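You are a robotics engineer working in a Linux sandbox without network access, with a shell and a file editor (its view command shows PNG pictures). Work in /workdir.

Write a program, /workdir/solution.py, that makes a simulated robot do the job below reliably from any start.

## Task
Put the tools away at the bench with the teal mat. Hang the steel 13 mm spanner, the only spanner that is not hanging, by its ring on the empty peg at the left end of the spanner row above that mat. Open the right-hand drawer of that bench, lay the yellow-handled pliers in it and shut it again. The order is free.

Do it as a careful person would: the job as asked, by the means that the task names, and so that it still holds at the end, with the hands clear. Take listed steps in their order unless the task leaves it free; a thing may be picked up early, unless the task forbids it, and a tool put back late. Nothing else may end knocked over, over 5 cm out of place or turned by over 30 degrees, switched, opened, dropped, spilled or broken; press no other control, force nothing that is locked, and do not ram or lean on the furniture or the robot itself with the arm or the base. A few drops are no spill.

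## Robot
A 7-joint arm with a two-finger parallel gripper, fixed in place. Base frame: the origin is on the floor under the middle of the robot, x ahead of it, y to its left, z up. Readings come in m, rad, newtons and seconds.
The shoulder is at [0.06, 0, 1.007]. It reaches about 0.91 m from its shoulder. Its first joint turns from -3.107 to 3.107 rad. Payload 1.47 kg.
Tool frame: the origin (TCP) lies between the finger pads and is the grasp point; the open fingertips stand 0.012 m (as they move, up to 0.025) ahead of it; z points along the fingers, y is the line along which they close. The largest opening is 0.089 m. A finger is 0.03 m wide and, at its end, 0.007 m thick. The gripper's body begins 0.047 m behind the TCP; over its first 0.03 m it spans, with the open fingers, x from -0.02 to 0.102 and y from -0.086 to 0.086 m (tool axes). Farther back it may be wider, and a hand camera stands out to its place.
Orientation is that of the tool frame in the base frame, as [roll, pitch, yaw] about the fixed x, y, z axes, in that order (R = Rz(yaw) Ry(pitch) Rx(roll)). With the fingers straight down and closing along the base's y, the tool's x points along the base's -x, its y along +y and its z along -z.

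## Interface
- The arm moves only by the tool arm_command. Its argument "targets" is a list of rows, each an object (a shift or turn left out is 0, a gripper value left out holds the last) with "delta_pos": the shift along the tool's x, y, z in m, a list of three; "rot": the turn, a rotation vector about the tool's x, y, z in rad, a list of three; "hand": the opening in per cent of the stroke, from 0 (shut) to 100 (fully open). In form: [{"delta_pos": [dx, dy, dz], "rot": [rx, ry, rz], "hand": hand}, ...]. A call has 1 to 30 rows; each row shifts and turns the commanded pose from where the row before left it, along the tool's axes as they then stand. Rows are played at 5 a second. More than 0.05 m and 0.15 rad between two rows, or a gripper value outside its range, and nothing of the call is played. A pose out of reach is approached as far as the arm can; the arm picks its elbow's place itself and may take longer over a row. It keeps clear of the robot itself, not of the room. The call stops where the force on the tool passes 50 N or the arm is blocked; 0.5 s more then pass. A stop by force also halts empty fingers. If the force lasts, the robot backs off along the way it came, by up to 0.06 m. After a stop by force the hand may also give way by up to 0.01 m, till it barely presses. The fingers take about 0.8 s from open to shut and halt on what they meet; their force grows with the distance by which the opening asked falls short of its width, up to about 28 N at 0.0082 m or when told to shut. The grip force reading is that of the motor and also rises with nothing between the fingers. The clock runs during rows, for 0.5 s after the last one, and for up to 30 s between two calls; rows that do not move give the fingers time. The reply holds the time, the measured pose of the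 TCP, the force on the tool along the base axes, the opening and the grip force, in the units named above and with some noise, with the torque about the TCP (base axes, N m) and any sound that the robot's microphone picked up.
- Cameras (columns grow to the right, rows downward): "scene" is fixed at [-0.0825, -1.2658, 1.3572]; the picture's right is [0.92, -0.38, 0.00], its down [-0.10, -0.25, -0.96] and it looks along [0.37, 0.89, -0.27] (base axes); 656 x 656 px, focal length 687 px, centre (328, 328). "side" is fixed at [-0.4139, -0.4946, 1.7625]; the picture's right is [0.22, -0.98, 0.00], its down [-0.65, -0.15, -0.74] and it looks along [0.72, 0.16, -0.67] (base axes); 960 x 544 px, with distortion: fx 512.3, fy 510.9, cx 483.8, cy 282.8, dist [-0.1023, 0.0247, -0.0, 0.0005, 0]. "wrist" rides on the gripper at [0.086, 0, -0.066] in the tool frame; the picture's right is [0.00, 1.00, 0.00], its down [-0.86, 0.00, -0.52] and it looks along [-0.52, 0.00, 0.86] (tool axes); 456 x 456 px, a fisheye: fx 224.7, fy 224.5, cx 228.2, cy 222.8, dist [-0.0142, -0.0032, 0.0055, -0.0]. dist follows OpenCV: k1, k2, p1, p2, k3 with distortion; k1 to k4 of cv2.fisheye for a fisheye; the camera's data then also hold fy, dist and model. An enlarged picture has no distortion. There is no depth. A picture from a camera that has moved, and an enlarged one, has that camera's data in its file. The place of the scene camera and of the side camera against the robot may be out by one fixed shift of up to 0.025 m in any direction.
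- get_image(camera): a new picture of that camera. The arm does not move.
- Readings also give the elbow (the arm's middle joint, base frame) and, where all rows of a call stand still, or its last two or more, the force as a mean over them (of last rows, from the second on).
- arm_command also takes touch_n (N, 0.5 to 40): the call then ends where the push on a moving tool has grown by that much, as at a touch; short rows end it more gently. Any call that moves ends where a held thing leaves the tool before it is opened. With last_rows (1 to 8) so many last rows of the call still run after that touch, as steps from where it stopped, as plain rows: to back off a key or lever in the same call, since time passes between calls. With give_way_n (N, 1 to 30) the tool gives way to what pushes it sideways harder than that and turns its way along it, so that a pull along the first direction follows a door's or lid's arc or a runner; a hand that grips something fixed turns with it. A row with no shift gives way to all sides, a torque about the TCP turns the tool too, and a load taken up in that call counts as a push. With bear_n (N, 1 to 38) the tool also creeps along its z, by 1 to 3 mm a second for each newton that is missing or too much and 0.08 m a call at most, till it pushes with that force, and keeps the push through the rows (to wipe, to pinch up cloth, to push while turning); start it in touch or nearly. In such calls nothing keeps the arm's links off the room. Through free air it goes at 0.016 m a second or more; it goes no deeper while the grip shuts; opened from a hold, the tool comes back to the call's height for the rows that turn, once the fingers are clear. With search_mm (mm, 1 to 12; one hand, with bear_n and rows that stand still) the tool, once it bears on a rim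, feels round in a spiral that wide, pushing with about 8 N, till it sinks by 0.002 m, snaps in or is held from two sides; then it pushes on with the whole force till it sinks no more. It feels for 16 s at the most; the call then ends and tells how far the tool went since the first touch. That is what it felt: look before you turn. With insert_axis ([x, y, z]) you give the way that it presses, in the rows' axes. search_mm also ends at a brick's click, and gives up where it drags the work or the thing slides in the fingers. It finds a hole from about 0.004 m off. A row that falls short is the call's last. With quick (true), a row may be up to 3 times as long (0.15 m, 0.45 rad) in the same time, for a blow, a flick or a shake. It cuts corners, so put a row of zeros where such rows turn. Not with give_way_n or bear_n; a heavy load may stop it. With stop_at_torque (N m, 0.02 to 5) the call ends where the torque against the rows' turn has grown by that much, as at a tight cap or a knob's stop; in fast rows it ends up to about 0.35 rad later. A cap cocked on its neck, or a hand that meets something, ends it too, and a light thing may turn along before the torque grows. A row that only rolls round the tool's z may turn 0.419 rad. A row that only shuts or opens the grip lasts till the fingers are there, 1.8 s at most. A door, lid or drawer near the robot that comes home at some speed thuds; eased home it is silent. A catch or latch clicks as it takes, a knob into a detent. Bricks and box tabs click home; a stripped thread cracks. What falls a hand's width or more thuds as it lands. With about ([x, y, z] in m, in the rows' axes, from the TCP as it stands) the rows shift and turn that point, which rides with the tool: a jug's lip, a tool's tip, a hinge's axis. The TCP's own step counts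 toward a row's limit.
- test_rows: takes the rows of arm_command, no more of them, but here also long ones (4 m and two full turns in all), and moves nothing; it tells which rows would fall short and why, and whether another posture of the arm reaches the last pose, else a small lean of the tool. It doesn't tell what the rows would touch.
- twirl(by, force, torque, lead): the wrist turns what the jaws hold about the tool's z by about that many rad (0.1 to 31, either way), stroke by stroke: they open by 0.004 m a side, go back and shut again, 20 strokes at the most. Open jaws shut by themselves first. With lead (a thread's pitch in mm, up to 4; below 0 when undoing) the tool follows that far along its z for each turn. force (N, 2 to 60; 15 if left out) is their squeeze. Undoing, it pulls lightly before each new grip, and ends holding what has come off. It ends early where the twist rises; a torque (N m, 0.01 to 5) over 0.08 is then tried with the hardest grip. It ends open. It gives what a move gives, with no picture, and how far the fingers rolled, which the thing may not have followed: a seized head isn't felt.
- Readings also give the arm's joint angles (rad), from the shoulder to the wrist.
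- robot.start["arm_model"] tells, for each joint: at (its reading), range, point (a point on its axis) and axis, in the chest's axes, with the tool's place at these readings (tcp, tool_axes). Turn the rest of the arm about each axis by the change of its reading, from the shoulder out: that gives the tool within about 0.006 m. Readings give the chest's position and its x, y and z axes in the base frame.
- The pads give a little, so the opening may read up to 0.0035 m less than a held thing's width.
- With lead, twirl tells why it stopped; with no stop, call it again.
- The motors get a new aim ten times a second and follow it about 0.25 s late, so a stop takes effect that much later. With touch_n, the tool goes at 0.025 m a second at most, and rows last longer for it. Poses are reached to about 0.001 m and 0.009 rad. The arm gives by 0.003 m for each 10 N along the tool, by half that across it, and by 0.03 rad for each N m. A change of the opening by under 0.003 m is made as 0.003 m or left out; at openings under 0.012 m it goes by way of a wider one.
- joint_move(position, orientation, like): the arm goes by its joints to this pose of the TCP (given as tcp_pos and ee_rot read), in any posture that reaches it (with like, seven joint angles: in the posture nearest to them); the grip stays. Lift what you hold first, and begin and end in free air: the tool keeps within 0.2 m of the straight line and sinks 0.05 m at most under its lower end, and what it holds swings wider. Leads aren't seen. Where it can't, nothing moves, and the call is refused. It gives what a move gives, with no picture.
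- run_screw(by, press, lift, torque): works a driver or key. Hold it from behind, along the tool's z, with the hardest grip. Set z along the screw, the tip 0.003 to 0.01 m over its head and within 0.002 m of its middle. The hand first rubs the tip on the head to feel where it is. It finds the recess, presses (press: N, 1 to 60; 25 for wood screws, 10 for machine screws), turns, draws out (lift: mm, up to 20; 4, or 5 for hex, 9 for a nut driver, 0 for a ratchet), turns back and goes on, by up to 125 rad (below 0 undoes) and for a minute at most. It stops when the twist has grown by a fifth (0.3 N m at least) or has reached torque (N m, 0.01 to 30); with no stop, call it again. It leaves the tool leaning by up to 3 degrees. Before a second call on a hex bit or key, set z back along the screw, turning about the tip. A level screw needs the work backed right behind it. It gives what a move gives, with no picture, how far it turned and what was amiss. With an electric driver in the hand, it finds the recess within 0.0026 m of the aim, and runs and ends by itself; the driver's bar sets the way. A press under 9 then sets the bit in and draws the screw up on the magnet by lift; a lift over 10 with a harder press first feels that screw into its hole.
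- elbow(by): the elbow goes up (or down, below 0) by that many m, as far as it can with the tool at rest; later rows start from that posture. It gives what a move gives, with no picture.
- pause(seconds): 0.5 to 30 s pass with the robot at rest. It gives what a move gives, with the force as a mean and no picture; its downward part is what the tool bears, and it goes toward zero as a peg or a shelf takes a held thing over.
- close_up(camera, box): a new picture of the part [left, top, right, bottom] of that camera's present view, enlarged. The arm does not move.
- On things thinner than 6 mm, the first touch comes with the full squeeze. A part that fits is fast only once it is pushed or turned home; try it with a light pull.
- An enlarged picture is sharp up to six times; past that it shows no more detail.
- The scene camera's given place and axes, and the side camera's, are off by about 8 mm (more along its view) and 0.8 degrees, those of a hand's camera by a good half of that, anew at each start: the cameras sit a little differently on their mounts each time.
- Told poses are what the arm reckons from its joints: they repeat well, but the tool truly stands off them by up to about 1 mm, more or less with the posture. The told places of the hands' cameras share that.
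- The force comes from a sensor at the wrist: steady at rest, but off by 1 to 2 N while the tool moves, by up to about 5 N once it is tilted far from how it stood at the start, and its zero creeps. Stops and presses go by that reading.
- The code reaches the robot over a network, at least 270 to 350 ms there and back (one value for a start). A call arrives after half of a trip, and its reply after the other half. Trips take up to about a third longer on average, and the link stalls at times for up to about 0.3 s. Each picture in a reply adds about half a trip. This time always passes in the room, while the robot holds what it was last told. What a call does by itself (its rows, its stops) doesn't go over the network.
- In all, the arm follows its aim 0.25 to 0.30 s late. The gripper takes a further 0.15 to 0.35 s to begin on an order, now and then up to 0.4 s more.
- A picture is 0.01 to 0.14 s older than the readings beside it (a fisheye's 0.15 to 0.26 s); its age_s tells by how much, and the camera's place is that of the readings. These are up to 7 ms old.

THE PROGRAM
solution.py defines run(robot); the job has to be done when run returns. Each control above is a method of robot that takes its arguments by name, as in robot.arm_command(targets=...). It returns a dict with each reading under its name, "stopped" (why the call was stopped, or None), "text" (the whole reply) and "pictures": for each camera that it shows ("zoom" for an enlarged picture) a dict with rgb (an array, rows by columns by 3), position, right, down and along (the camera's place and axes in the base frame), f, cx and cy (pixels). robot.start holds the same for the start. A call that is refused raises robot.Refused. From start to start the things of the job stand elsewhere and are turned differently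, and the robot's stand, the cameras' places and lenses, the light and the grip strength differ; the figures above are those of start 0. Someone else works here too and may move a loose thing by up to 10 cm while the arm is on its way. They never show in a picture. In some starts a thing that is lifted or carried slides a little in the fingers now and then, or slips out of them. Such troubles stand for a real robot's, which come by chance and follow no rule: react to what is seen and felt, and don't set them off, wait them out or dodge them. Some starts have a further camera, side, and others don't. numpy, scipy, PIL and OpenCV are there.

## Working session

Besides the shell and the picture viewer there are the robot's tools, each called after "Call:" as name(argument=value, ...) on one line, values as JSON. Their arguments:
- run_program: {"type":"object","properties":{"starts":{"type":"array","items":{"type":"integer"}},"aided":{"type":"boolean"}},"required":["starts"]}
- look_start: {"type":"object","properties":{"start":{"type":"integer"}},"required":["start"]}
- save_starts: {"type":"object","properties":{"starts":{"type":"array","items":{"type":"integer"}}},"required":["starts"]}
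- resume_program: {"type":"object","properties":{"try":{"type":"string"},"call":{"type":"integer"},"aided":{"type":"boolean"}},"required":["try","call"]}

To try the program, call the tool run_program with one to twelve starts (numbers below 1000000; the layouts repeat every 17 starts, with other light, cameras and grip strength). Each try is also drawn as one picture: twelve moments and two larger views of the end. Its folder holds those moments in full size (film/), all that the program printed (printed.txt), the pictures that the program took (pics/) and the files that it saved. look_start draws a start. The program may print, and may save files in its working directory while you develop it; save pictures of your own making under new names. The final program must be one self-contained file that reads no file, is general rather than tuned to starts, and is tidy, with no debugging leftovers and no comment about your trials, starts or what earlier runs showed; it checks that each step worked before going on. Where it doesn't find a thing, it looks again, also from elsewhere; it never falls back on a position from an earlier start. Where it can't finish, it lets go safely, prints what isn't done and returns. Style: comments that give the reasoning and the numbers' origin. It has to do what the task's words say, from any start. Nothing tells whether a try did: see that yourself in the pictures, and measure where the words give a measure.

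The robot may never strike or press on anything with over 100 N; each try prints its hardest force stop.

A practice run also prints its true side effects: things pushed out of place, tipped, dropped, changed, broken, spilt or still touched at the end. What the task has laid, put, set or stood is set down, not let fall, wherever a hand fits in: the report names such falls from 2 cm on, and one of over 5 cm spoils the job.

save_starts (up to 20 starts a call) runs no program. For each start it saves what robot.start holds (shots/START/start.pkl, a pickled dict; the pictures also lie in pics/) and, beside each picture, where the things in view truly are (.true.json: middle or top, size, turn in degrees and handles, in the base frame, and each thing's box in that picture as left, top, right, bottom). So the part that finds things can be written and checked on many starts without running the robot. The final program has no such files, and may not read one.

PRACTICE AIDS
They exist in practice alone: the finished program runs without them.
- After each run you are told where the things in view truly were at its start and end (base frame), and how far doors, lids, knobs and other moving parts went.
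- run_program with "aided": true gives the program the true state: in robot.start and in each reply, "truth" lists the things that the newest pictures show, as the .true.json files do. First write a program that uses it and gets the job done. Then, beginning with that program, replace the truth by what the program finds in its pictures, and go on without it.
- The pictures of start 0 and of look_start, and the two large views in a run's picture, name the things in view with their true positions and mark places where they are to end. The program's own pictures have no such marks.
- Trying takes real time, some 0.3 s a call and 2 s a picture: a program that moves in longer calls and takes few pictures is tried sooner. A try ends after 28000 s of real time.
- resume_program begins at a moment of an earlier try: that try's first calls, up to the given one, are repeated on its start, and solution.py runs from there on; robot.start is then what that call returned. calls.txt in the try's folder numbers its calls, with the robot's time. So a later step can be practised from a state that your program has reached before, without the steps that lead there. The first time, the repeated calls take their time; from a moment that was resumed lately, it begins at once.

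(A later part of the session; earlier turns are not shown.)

View /workdir/viz/scene_0.png

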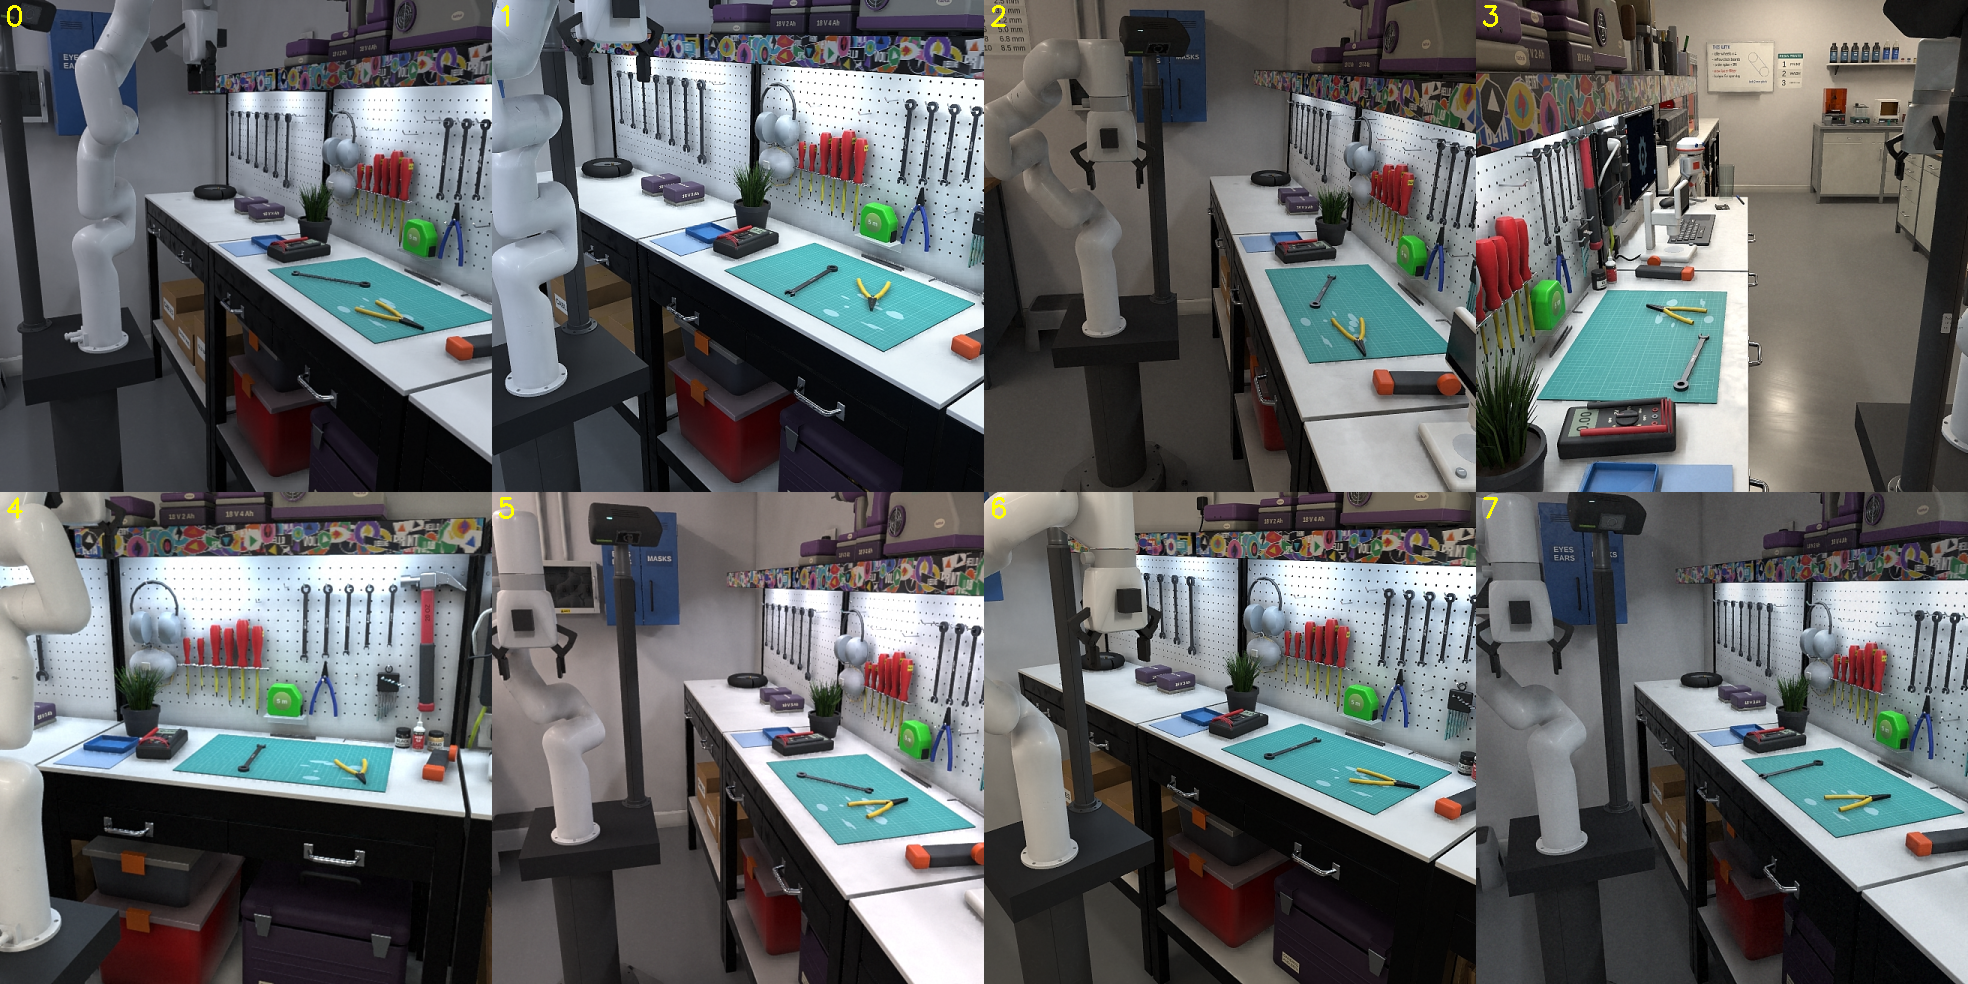

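View /workdir/viz/scene_8.png

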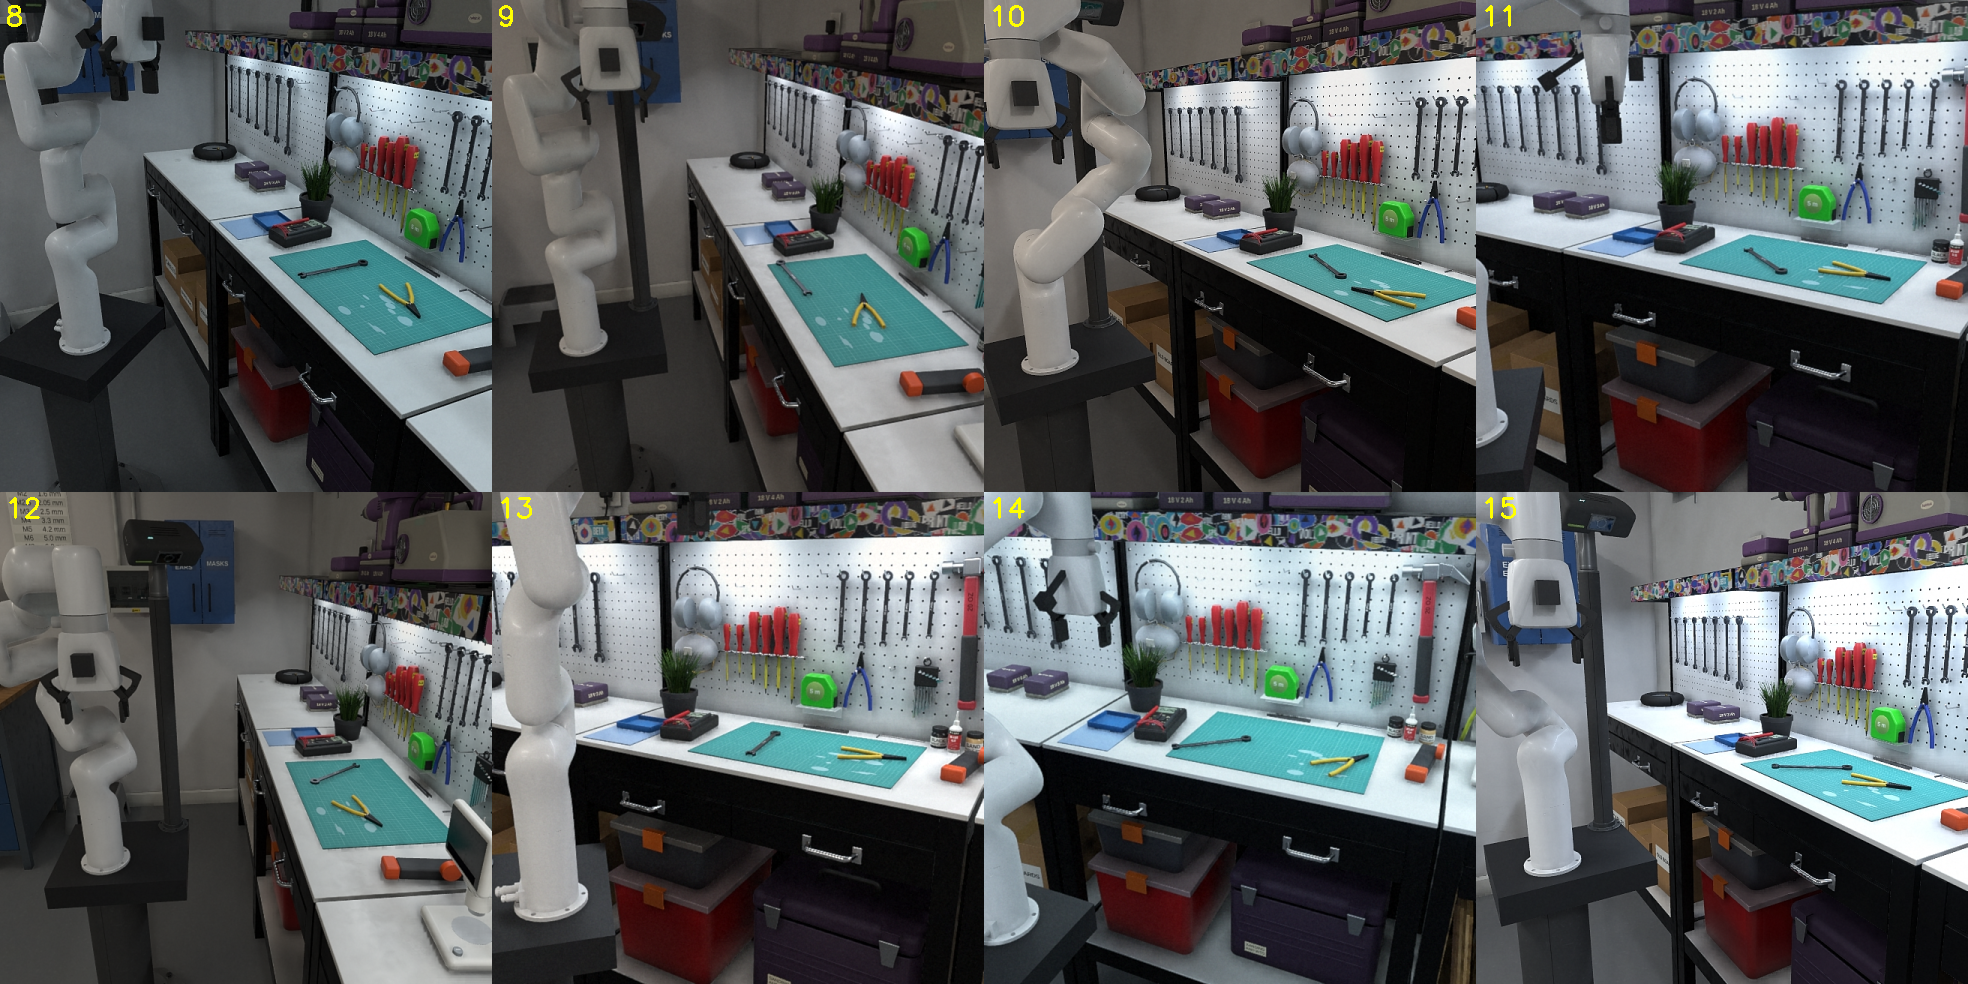

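View /workdir/viz/wrist_0.png

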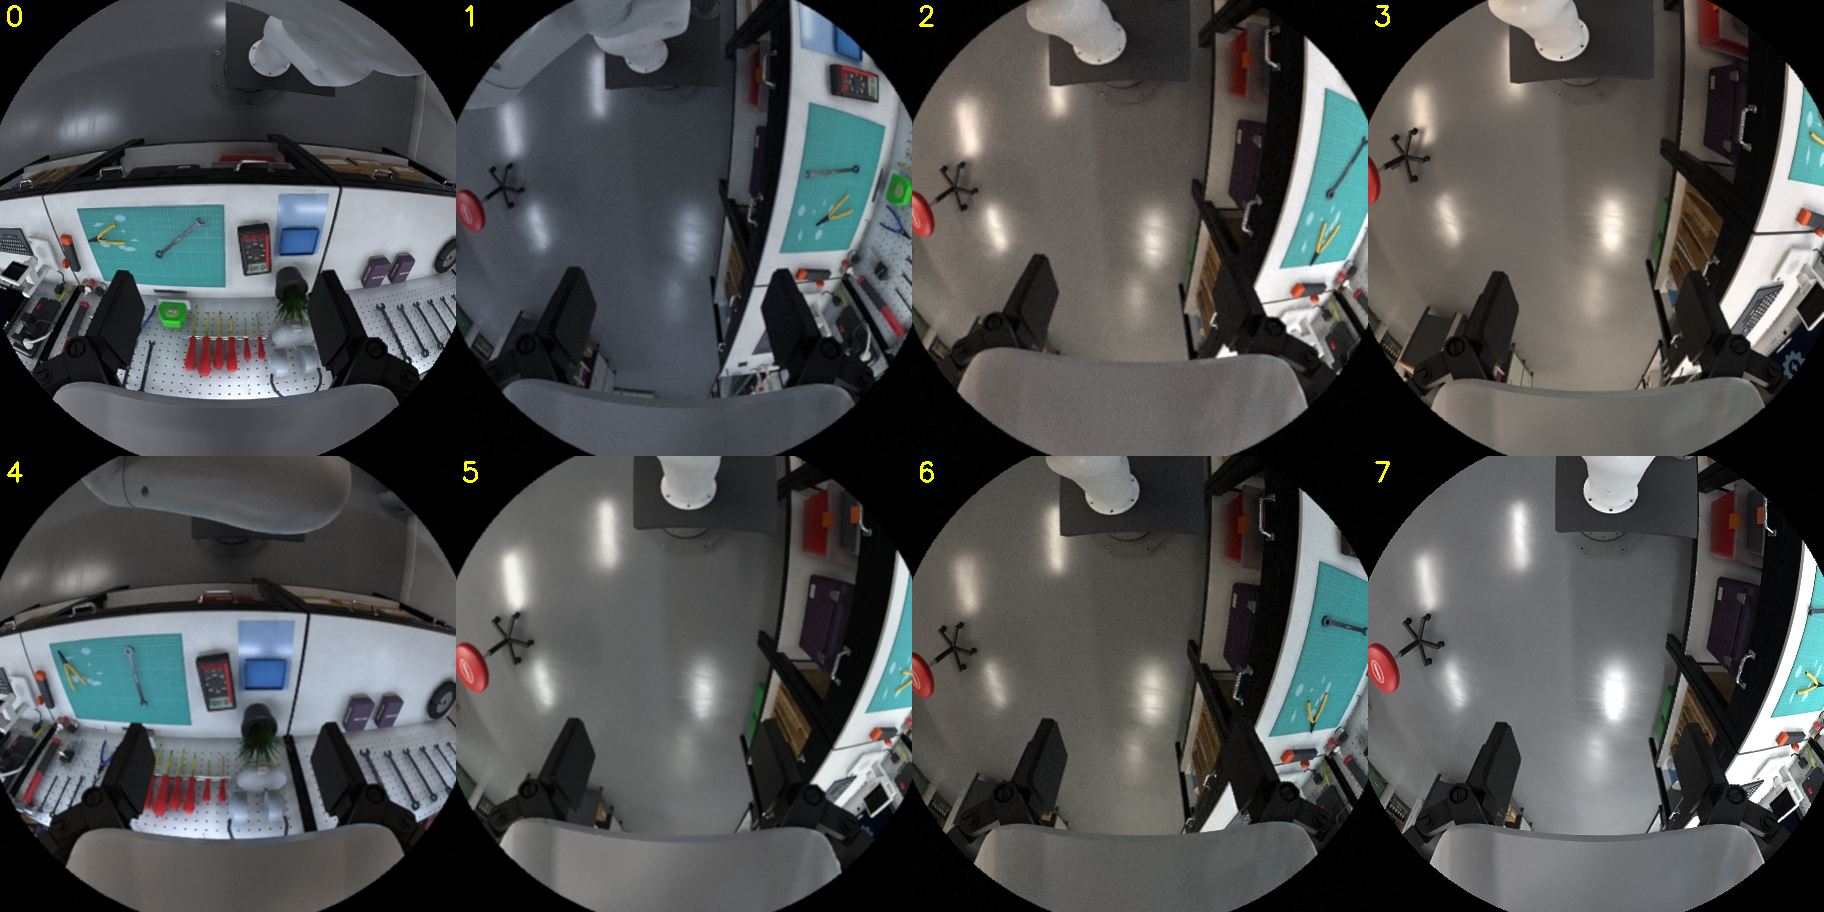

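View /workdir/viz/side_9.png

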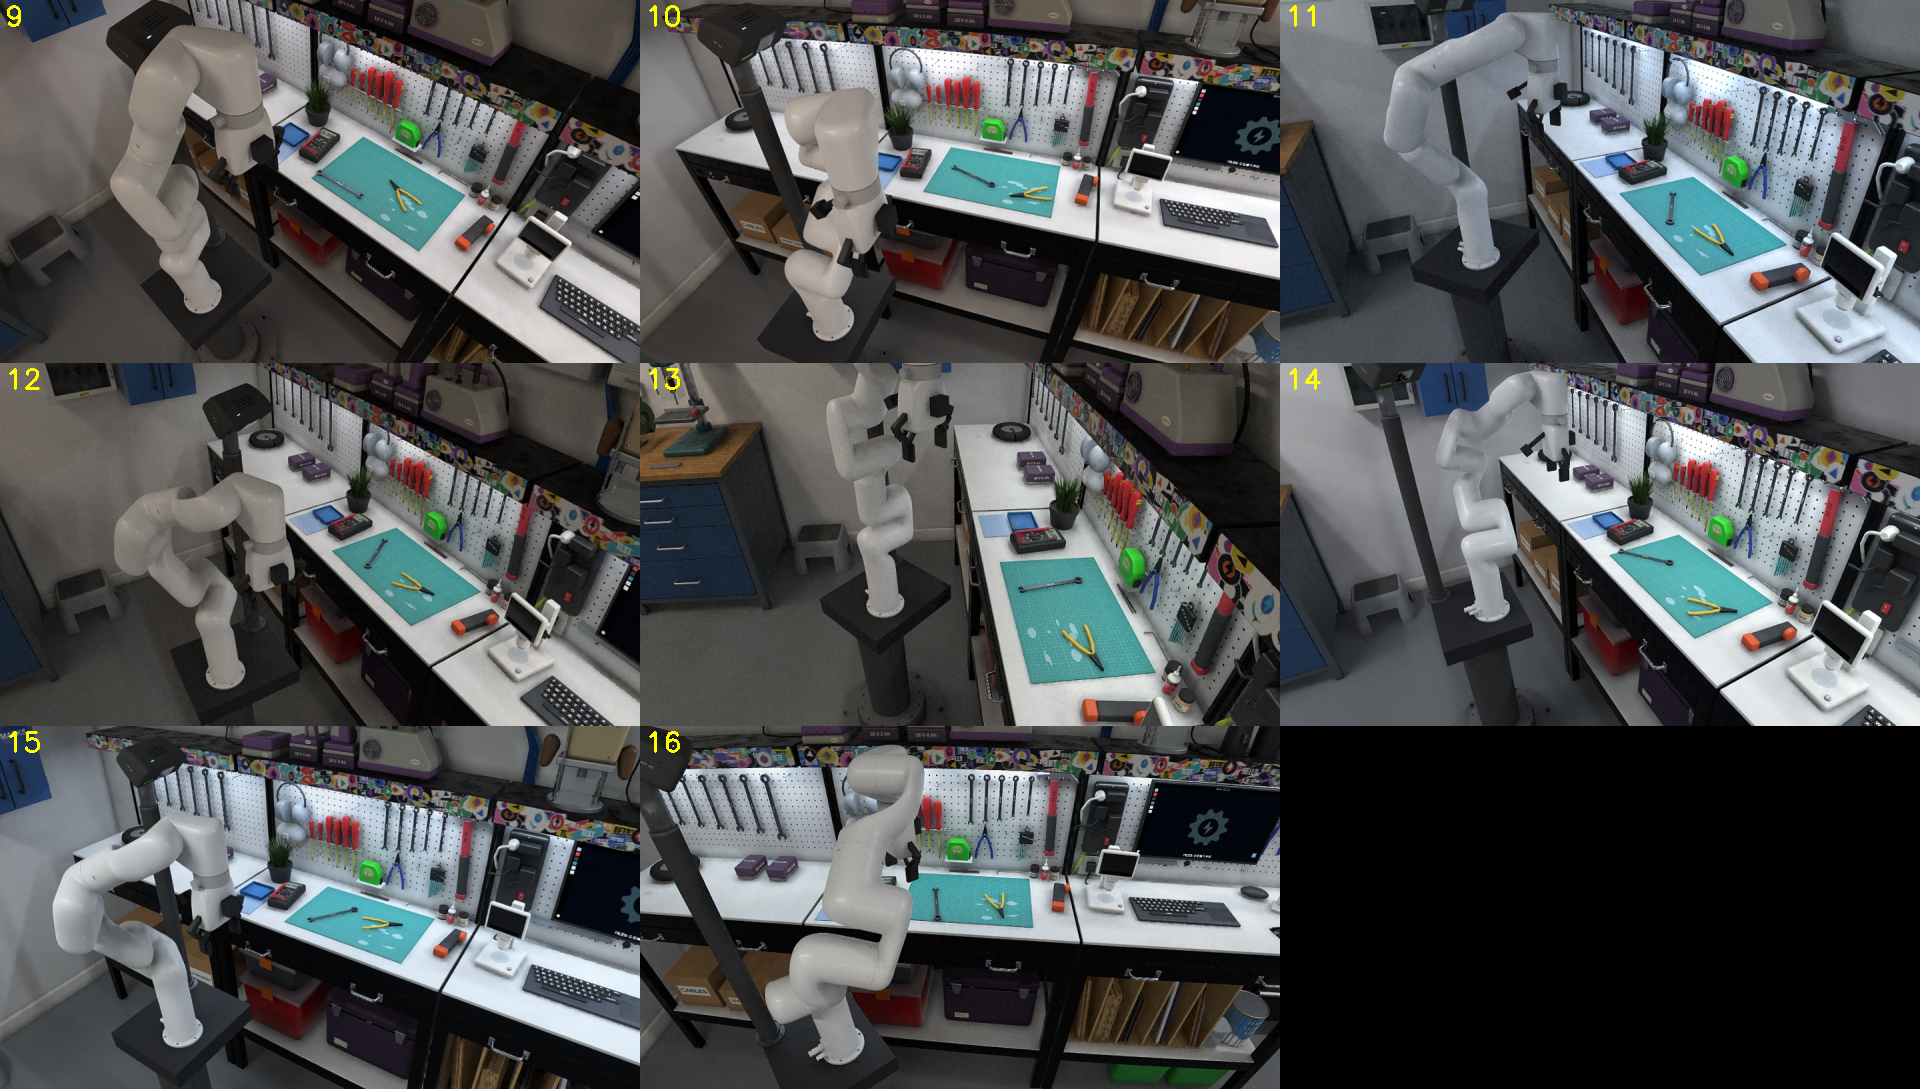

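```bash
mkdir -p /workdir/dev; cd /workdir; cat > solution.py <<'EOF'
import numpy as np, pickle, time
from scipy.spatial.transform import Rotation as Rot
LOG=[]
def show(tag,r):
    print('##',tag, list(r.get('pictures',{}).keys()), 'stopped',r.get('stopped')); print(r['text'][:900])
    LOG.append((tag,r))
def pose(r): return np.array(r['tcp_pos']),Rot.from_euler('xyz',r['ee_rot']).as_matrix()
def tool(z,x):
    z=np.array(z,float);z/=np.linalg.norm(z);x=np.array(x,float);x-=z*(x@z);x/=np.linalg.norm(x)
    return np.column_stack([x,np.cross(z,x),z])
def rows(p0,R0,p1,R1,hand=None,step=0.04,rs=0.13):
    w=Rot.from_matrix(R0.T@R1).as_rotvec()
    n=max(1,int(np.ceil(max(np.linalg.norm(p1-p0)/step,np.linalg.norm(w)/rs))))
    out=[];R=R0
    for i in range(n):
        d={'delta_pos':(R.T@(p1-p0)/n).tolist(),'rot':(w/n).tolist()}
        if hand is not None: d['hand']=hand
        out.append(d);R=R@Rot.from_rotvec(w/n).as_matrix()
    return out
def run(robot):
    r=robot.start
    print(r.keys()); print([m for m in dir(robot) if not m.startswith('_')])
    def go(p,R,hand=None):
        nonlocal r
        rr=rows(*pose(r),np.array(p,float),R,hand)
        t=robot.test_rows(targets=rr[:30]); print('TEST',t.keys(),t['text'])
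        for i in range(0,len(rr),30):
            r=robot.arm_command(targets=rr[i:i+30])
        show('go',r)
    def jm(p,R,like=None):
        nonlocal r
        kw={} if like is None else {'like':like}
        r=robot.joint_move(position=list(p),orientation=Rot.from_matrix(R).as_euler('xyz').tolist(),**kw)
        show('jm',r)
    def pic(box=None,cam='wrist'):
        q=robot.get_image(camera=cam) if box is None else robot.close_up(camera=cam,box=box)
        show('pic',q)
        for k,p in q['pictures'].items(): print(k,{a:(b if a!='rgb' else b.shape) for a,b in p.items()})
    pic([480,60,640,160],'side')
    pic([540,130,640,230],'scene')
    pic([370,470,470,570],'scene')
    go([0.40,-0.35,1.22],tool([0,0,-1],[-1,0,0]))
    pic()
    jm([0.45,-0.35,1.15],tool([0,0,-1],[1,0,0]))
    pic()
    go([0.60,-0.304,1.224],tool([1,0,0],[0,0,1]))
    pic()
    pic([170,50,290,170])
    go([0.70,-0.304,1.224],tool([1,0,0],[0,0,1]))
    pic()
    pic([170,50,290,170])
    go([0.70,-0.254,1.224],tool([1,0,0],[0,0,1]))
    pic()
    pic([100,50,220,170])
    go([0.45,-0.35,1.15],tool([1,0,-1],[1,0,1]))
    go([0.28,-0.497,1.0],tool([1,0,-1],[1,0,1]))
    go([0.28,-0.497,0.88],tool([1,0,-0.6],[1,0,1]))
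    pic()
    pic([150,130,310,290])
    pickle.dump(LOG,open('log.pkl','wb'))
EOF
```

```text
(no output)
```

Call:
run_program(starts=[0], aided=true)

```text
start 0: the program ran to its end; ended at 31 s after 28 calls; force stops 0; side effects: none; picture: runs/002_start0/film.png
truly, at the start (base frame, m): spanner middle [0.566, -0.267, 0.937], turned -50.0 degrees; first spanner peg top [0.798, -0.304, 1.31], turned -90.0 degrees; tool bench right drawer middle [0.536, -0.48, 0.803], slid to 0.0 (shut 0.0, open 0.306); pliers middle [0.561, -0.51, 0.938], turned -77.0 degrees; battery pack middle [0.698, -0.228, 1.47], turned 180.0 degrees; battery pack middle [0.715, -0.084, 1.47], turned 180.0 degrees
truly, at the end (base frame, m): spanner middle [0.566, -0.267, 0.937], turned -50.0 degrees; first spanner peg top [0.798, -0.304, 1.31], turned -90.0 degrees; tool bench right drawer middle [0.536, -0.48, 0.803], slid to 0.0 (shut 0.0, open 0.306); pliers middle [0.561, -0.51, 0.938], turned -77.0 degrees; craft mat middle [0.612, -0.36, 0.931], turned -90.0 degrees; pocket work light middle [0.632, -0.689, 0.954], turned -98.0 degrees; tool case right latch middle [0.52, -0.595, 0.563], turned to -0.0 degrees (shut 0.0, open 70.0); tool case left latch middle [0.52, -0.325, 0.563], turned to -0.0 degrees (shut 0.0, open 70.0)
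truly, parts that move: tool bench right drawer slides from 0 (shut) to 306 (open) mm: 0 at the start, 0 to 0 on the way, 0 at the end; tool case right latch turns from 0 (shut) to 70 (open) degrees: -0 at the start, -0 to -0 on the way, -0 at the end; tool case left latch turns from 0 (shut) to 70 (open) degrees: -0 at the start, -0 to -0 on the way, -0 at the end
 0.8556, -0.0031, -0.5176]), 'f': 490.0, 'cx': 449.6, 'cy': 573.5, 'age_s': 0.208, 'rgb': (456, 456, 3)}
TEST dict_keys(['stopped', 'text', 'every row is in reach', 'truth', 'pictures']) every row is in reach
## go [] stopped None
time_s: 24.1
tcp_pos: [0.4516, -0.3512, 1.1496]
ee_rot: [-3.142, -0.784, 0.004]
ft_force: [0.8, 0.2, 0.6]
torque: [-0.02, 0.19, 0.01]
opening: 0.0888
finger_force: 0.1
joint angles: [-0.916, -0.201, -0.028, 1.984, 0.752, 0.986, -1.258]
elbow: [0.054, 0.0051, 1.3048]
joints allow a turn about the tool's z of: [4.363, -1.745]
chest position: [0.0, -0.0001, 1.0068]
chest axes: [[1.0, 0.0, 0.0], [0.0, 1.0, 0.0], [0.0, 0.0, 1.0]]
TEST dict_keys(['stopped', 'text', 'every row is in reach', 'truth', 'pictures']) every row is in reach
## go [] stopped None
time_s: 26.9
tcp_pos: [0.2797, -0.4968, 0.9998]
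ee_rot: [-3.142, -0.785, 0.003]
ft_force: [0.3, 0.4, 0.2]
torque: [-0.04, 0.1, -0.01]
opening: 0.0888
finger_force: 0.0
joint angles: [-1.11, 0.147, -0.34, 1.939, 0.932, 1.159, -1.887]
elbow: [0.0852, -0.0901, 1.2899]
joints allow a turn about the tool's z of: [4.887, -1.047]
chest position: [0.0, -0.0001, 1.0068]
chest axes: [[1.0, -0.0001, 0.0], [0.0001, 1.0, 0.0], [0.0, 0.0, 1.0]]
TEST dict_keys(['stopped', 'text', 'every row is in reach', 'truth', 'pictures']) every row is in reach
## go [] stopped None
time_s: 29.6
tcp_pos: [0.2808, -0.4966, 0.88]
ee_rot: [-3.131, -1.032, -0.016]
ft_force: [0.8, 0.2, 0.3]
torque: [-0.02, 0.14, 0.01]
opening: 0.0888
finger_force: 0.1
joint angles: [-1.292, 0.394, -0.223, 2.035, 1.309, 1.189, -2.339]
elbow: [0.093, -0.157, 1.2582]
joints allow a turn about the tool's z of: [5.411, -0.698]
chest position: [0.0, -0.0001, 1.0068]
chest axes: [[1.0, 0.0, 0.0], [0.0, 1.0, 0.0], [0.0, 0.0, 1.0]]
## pic ['wrist'] stopped None
taken
wrist {'position': array([ 0.2691, -0.4972,  0.9879]), 'right': array([-0.0063, -1.    , -0.0056]), 'down': array([-0.8839,  0.0082, -0.4678]), 'along': array([ 0.4678,  0.0019, -0.8839]), 'f': 224.7, 'cx': 228.2, 'cy': 222.8, 'fy': 224.5, 'dist': array([-0.0142, -0.0032,  0.0055, -0.    ]), 'model': 'fisheye', 'age_s': 0.208, 'rgb': (456, 456, 3)}
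## pic ['zoom'] stopped None
2.55 times; it has an f, cx and cy of its own
zoom {'position': array([ 0.2691, -0.4972,  0.9878]), 'right': array([-0.0063, -1.    , -0.0057]), 'down': array([-0.8839,  0.0082, -0.4677]), 'along': array([ 0.4678,  0.002 , -0.8839]), 'f': 572.4, 'cx': 222.3, 'cy': 267.3, 'age_s': 0.223, 'rgb': (456, 456, 3)}
```

```bash
cd /workdir; ls -R runs/002_start0 | head -70; cut -c1-330 runs/002_start0/printed.txt | grep -v "^chest" | head -120; cat runs/002_start0/calls.txt | cut -c1-150
```

```text
runs/002_start0:
calls.txt
film
film.png
log.pkl
pics
printed.txt
solution.py

runs/002_start0/film:
00_0s.png
01_0s.png
02_9s.png
03_9s.png
04_15s.png
05_15s.png
06_20s.png
07_20s.png
08_27s.png
09_27s.png
10_31s.png
11_31s.png

runs/002_start0/pics:
000_scene.json
000_scene.png
000_side.json
000_side.png
000_wrist.json
000_wrist.png
001_zoom.json
001_zoom.png
002_zoom.json
002_zoom.png
003_zoom.json
003_zoom.png
006_wrist.json
006_wrist.png
009_wrist.json
009_wrist.png
012_wrist.json
012_wrist.png
013_zoom.json
013_zoom.png
017_wrist.json
017_wrist.png
018_zoom.json
018_zoom.png
021_wrist.json
021_wrist.png
023_zoom.json
023_zoom.png
031_wrist.json
031_wrist.png
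032_zoom.json
032_zoom.png
dict_keys(['stopped', 'text', 'time_s', 'tcp_pos', 'ee_rot', 'ft_force', 'torque', 'opening', 'finger_force', 'joint angles', 'elbow', 'chest position', 'chest axes', 'truth', 'pictures', 'arm_model'])
['Refused', 'start']
## pic ['zoom'] stopped None
5.13 times; it has an f, cx and cy of its own
zoom {'position': array([-0.4139, -0.4946,  1.7625]), 'right': array([ 0.217 , -0.9762,  0.    ]), 'down': array([-0.6542, -0.1454, -0.7422]), 'along': array([ 0.7245,  0.161 , -0.6702]), 'f': 2630.3, 'cx': 77.5, 'cy': 1180.1, 'age_s': 0.066, 'rgb': (544, 960, 3)}
## pic ['zoom'] stopped None
6.56 times; it has an f, cx and cy of its own
zoom {'position': array([-0.0825, -1.2658,  1.3572]), 'right': array([ 0.9243, -0.3815,  0.    ]), 'down': array([-0.1048, -0.2539, -0.9615]), 'along': array([ 0.3669,  0.8888, -0.2746]), 'f': 4507.4, 'cx': -1390.7, 'cy': 1298.9, 'age_s': 0.098, 'rgb': (656, 656, 3)}
## pic ['zoom'] stopped None
6.56 times; it has an f, cx and cy of its own
zoom {'position': array([-0.0825, -1.2658,  1.3572]), 'right': array([ 0.9243, -0.3815,  0.    ]), 'down': array([-0.1048, -0.2539, -0.9615]), 'along': array([ 0.3669,  0.8888, -0.2746]), 'f': 4507.4, 'cx': -275.5, 'cy': -931.5, 'age_s': 0.103, 'rgb': (656, 656, 3)}
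TEST dict_keys(['stopped', 'text', 'every row is in reach', 'truth', 'pictures']) every row is in reach
## go [] stopped None
time_s: 4.4
tcp_pos: [0.3995, -0.3498, 1.2201]
ee_rot: [3.14, 0.0, 3.14]
ft_force: [-0.1, 0.2, 0.4]
torque: [-0.03, 0.0, 0.0]
opening: 0.0888
finger_force: 0.0
joint angles: [-0.904, 0.213, 0.134, 1.03, -0.028, 1.902, 2.361]
elbow: [0.1349, -0.084, 1.282]
joints allow a turn about the tool's z of: [0.698, -5.585]
## pic ['wrist'] stopped None
taken
wrist {'position': array([ 0.3136, -0.3493,  1.2858]), 'right': array([0.0016, 1.    , 0.0011]), 'down': array([ 0.8558, -0.002 ,  0.5172]), 'along': array([ 0.5172,  0.    , -0.8558]), 'f': 224.7, 'cx': 228.2, 'cy': 222.8, 'fy': 224.5, 'dist': array([-0.0142, -0.0032,  0.0055, -0.    ]), 'model': 'fisheye', 'age_s': 0.22, 'rgb'
## jm [] stopped None
time_s: 9.5
tcp_pos: [0.4501, -0.3505, 1.1496]
ee_rot: [-3.14, 0.002, 0.0]
ft_force: [-0.1, -0.1, 0.3]
torque: [0.01, 0.0, 0.0]
opening: 0.0888
finger_force: 0.1
joint angles: [-0.92, 0.234, 0.234, 1.227, -0.054, 1.689, -0.698]
elbow: [0.141, -0.0862, 1.2799]
## pic ['wrist'] stopped None
taken
wrist {'position': array([ 0.5373, -0.3505,  1.2158]), 'right': array([-3.0e-04, -1.0e+00, -1.9e-03]), 'down': array([-8.548e-01, -7.000e-04,  5.191e-01]), 'along': array([-0.5191,  0.0019, -0.8548]), 'f': 224.7, 'cx': 228.2, 'cy': 222.8, 'fy': 224.5, 'dist': array([-0.0142, -0.0032,  0.0055, -0.    ]), 'model': 'fisheye', 'age_
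TEST dict_keys(['stopped', 'text', 'every row is in reach', 'truth', 'pictures']) every row is in reach
## go [] stopped None
time_s: 13.9
tcp_pos: [0.5992, -0.3031, 1.2242]
ee_rot: [1.112, -1.569, 2.031]
ft_force: [1.0, -0.8, 0.2]
torque: [0.01, 0.07, 0.17]
opening: 0.0888
finger_force: 0.1
joint angles: [-0.82, -0.084, 0.131, 1.998, 1.967, 0.764, -2.084]
elbow: [0.0841, -0.0149, 1.303]
joints allow a turn about the tool's z of: [5.061, -0.873]
## pic ['wrist'] stopped None
taken
wrist {'position': array([ 0.534 , -0.3033,  1.3107]), 'right': array([ 0.0032, -1.    ,  0.0013]), 'down': array([-0.5175, -0.0028, -0.8557]), 'along': array([ 0.8557,  0.002 , -0.5175]), 'f': 224.7, 'cx': 228.2, 'cy': 222.8, 'fy': 224.5, 'dist': array([-0.0142, -0.0032,  0.0055, -0.    ]), 'model': 'fisheye', 'age_s': 0.206, '
## pic ['zoom'] stopped None
2.60 times; it has an f, cx and cy of its own
zoom {'position': array([ 0.534 , -0.3032,  1.311 ]), 'right': array([ 0.0033, -1.    ,  0.0017]), 'down': array([-0.5176, -0.0032, -0.8556]), 'along': array([ 0.8556,  0.0019, -0.5176]), 'f': 584.8, 'cx': 221.2, 'cy': 596.2, 'age_s': 0.212, 'rgb': (456, 456, 3)}
TEST dict_keys(['stopped', 'text', 'every row is in reach', 'truth', 'pictures']) every row is in reach
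## go [] stopped None
time_s: 16.8
tcp_pos: [0.7005, -0.3045, 1.2245]
ee_rot: [1.316, -1.569, 1.824]
ft_force: [0.8, -1.0, 0.2]
torque: [0.01, 0.08, 0.21]
opening: 0.0888
finger_force: 0.1
joint angles: [-0.714, 0.204, 0.195, 1.651, 1.99, 0.576, -2.108]
elbow: [0.15, -0.064, 1.2828]
joints allow a turn about the tool's z of: [5.236, -0.873]
## pic ['wrist'] stopped None
taken
wrist {'position': array([ 0.635 , -0.3035,  1.3107]), 'right': array([-0.0022, -1.    ,  0.0023]), 'down': array([-5.174e-01, -8.000e-04, -8.557e-01]), 'along': array([ 0.8557, -0.003 , -0.5174]), 'f': 224.7, 'cx': 228.2, 'cy': 222.8, 'fy': 224.5, 'dist': array([-0.0142, -0.0032,  0.0055, -0.    ]), 'model': 'fisheye', 'age_s':
## pic ['zoom'] stopped None
2.60 times; it has an f, cx and cy of its own
zoom {'position': array([ 0.6348, -0.3036,  1.3106]), 'right': array([-0.0027, -1.    ,  0.0023]), 'down': array([-5.176e-01, -5.000e-04, -8.556e-01]), 'along': array([ 0.8556, -0.0034, -0.5176]), 'f': 584.8, 'cx': 221.2, 'cy': 596.2, 'age_s': 0.231, 'rgb': (456, 456, 3)}
TEST dict_keys(['stopped', 'text', 'every row is in reach', 'truth', 'pictures']) every row is in reach
## go [] stopped None
time_s: 19.6
tcp_pos: [0.6994, -0.2532, 1.2238]
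ee_rot: [1.473, -1.571, 1.665]
ft_force: [0.8, -0.5, 0.1]
torque: [0.0, 0.05, 0.14]
opening: 0.0888
finger_force: 0.0
joint angles: [-0.66, 0.12, 0.225, 1.744, 2.108, 0.508, -2.201]
elbow: [0.1349, -0.043, 1.2921]
joints allow a turn about the tool's z of: [5.236, -0.873]
## pic ['wrist'] stopped None
taken
wrist {'position': array([ 0.6342, -0.2527,  1.3102]), 'right': array([-0.0024, -1.    ,  0.0022]), 'down': array([-5.177e-01, -6.000e-04, -8.555e-01]), 'along': array([ 0.8555, -0.0031, -0.5177]), 'f': 224.7, 'cx': 228.2, 'cy': 222.8, 'fy': 224.5, 'dist': array([-0.0142, -0.0032,  0.0055, -0.    ]), 'model': 'fisheye', 'age_s':
## pic ['zoom'] stopped None
2.18 times; it has an f, cx and cy of its own
zoom {'position': array([ 0.6342, -0.253 ,  1.3102]), 'right': array([-0.0024, -1.    ,  0.0023]), 'down': array([-5.176e-01, -7.000e-04, -8.556e-01]), 'along': array([ 0.8556, -0.0031, -0.5176]), 'f': 490.0, 'cx': 449.6, 'cy': 573.5, 'age_s': 0.208, 'rgb': (456, 456, 3)}
TEST dict_keys(['stopped', 'text', 'every row is in reach', 'truth', 'pictures']) every row is in reach
## go [] stopped None
time_s: 24.1
tcp_pos: [0.4516, -0.3512, 1.1496]
ee_rot: [-3.142, -0.784, 0.004]
ft_force: [0.8, 0.2, 0.6]
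torque: [-0.02, 0.19, 0.01]
opening: 0.0888
finger_force: 0.1
joint angles: [-0.916, -0.201, -0.028, 1.984, 0.752, 0.986, -1.258]
elbow: [0.054, 0.0051, 1.3048]
joints allow a turn about the tool's z of: [4.363, -1.745]
TEST dict_keys(['stopped', 'text', 'every row is in reach', 'truth', 'pictures']) every row is in reach
## go [] stopped None
time_s: 26.9
tcp_pos: [0.2797, -0.4968, 0.9998]
ee_rot: [-3.142, -0.785, 0.003]
ft_force: [0.3, 0.4, 0.2]
torque: [-0.04, 0.1, -0.01]
opening: 0.0888
finger_force: 0.0
joint angles: [-1.11, 0.147, -0.34, 1.939, 0.932, 1.159, -1.887]
elbow: [0.0852, -0.0901, 1.2899]
joints allow a turn about the tool's z of: [4.887, -1.047]
TEST dict_keys(['stopped', 'text', 'every row is in reach', 'truth', 'pictures']) every row is in reach
## go [] stopped None
time_s: 29.6
1 0.2 s close_up
2 0.8 s close_up
3 1.3 s close_up
4 1.9 s test_rows
5 4.4 s arm_command
6 4.7 s get_image
7 9.5 s joint_move
8 9.8 s get_image
9 10.4 s test_rows
10 13.9 s arm_command
11 14.2 s get_image
12 14.8 s close_up
13 15.3 s test_rows
14 16.8 s arm_command
15 17.2 s get_image
16 17.7 s close_up
17 18.3 s test_rows
18 19.6 s arm_command
19 19.9 s get_image
20 20.5 s close_up
21 21.0 s test_rows
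22 24.1 s arm_command
23 24.5 s test_rows
24 26.9 s arm_command
25 27.3 s test_rows
26 29.6 s arm_command
27 30.0 s get_image
28 30.5 s close_up
```

```bash
cd /workdir; cat > dev/mont.py <<'EOF'
import sys,cv2,numpy as np
def mont(files,out,n=3,h=None,label=True):
    ims=[]
    for f in files:
        im=cv2.imread(f) if isinstance(f,str) else f
        if h: im=cv2.resize(im,(int(im.shape[1]*h/im.shape[0]),h),interpolation=cv2.INTER_AREA if h<im.shape[0] else cv2.INTER_CUBIC)
        im=im.copy()
        if isinstance(f,str) and label: cv2.putText(im,f.split('/')[-1][:-4],(4,14),0,0.5,(0,255,255),1)
        ims.append(im)
    H=max(i.shape[0] for i in ims);W=max(i.shape[1] for i in ims)
    o=np.zeros((H*((len(ims)+n-1)//n),W*n,3),np.uint8)
    for k,i in enumerate(ims): o[k//n*H:k//n*H+i.shape[0],k%n*W:k%n*W+i.shape[1]]=i
    cv2.imwrite(out,o)
if __name__=='__main__':
    mont(sys.argv[4:],sys.argv[1],int(sys.argv[2]),int(sys.argv[3]) or None)
EOF
P=runs/002_start0/pics; python3 dev/mont.py viz/a.png 3 456 $P/009_wrist.png $P/012_wrist.png $P/013_zoom.png $P/017_wrist.png $P/018_zoom.png $P/023_zoom.png $P/031_wrist.png $P/032_zoom.png $P/006_wrist.png;  python3 dev/mont.py viz/b.png 2 0 $P/002_zoom.png $P/003_zoom.png
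```

```text
(no output)
```

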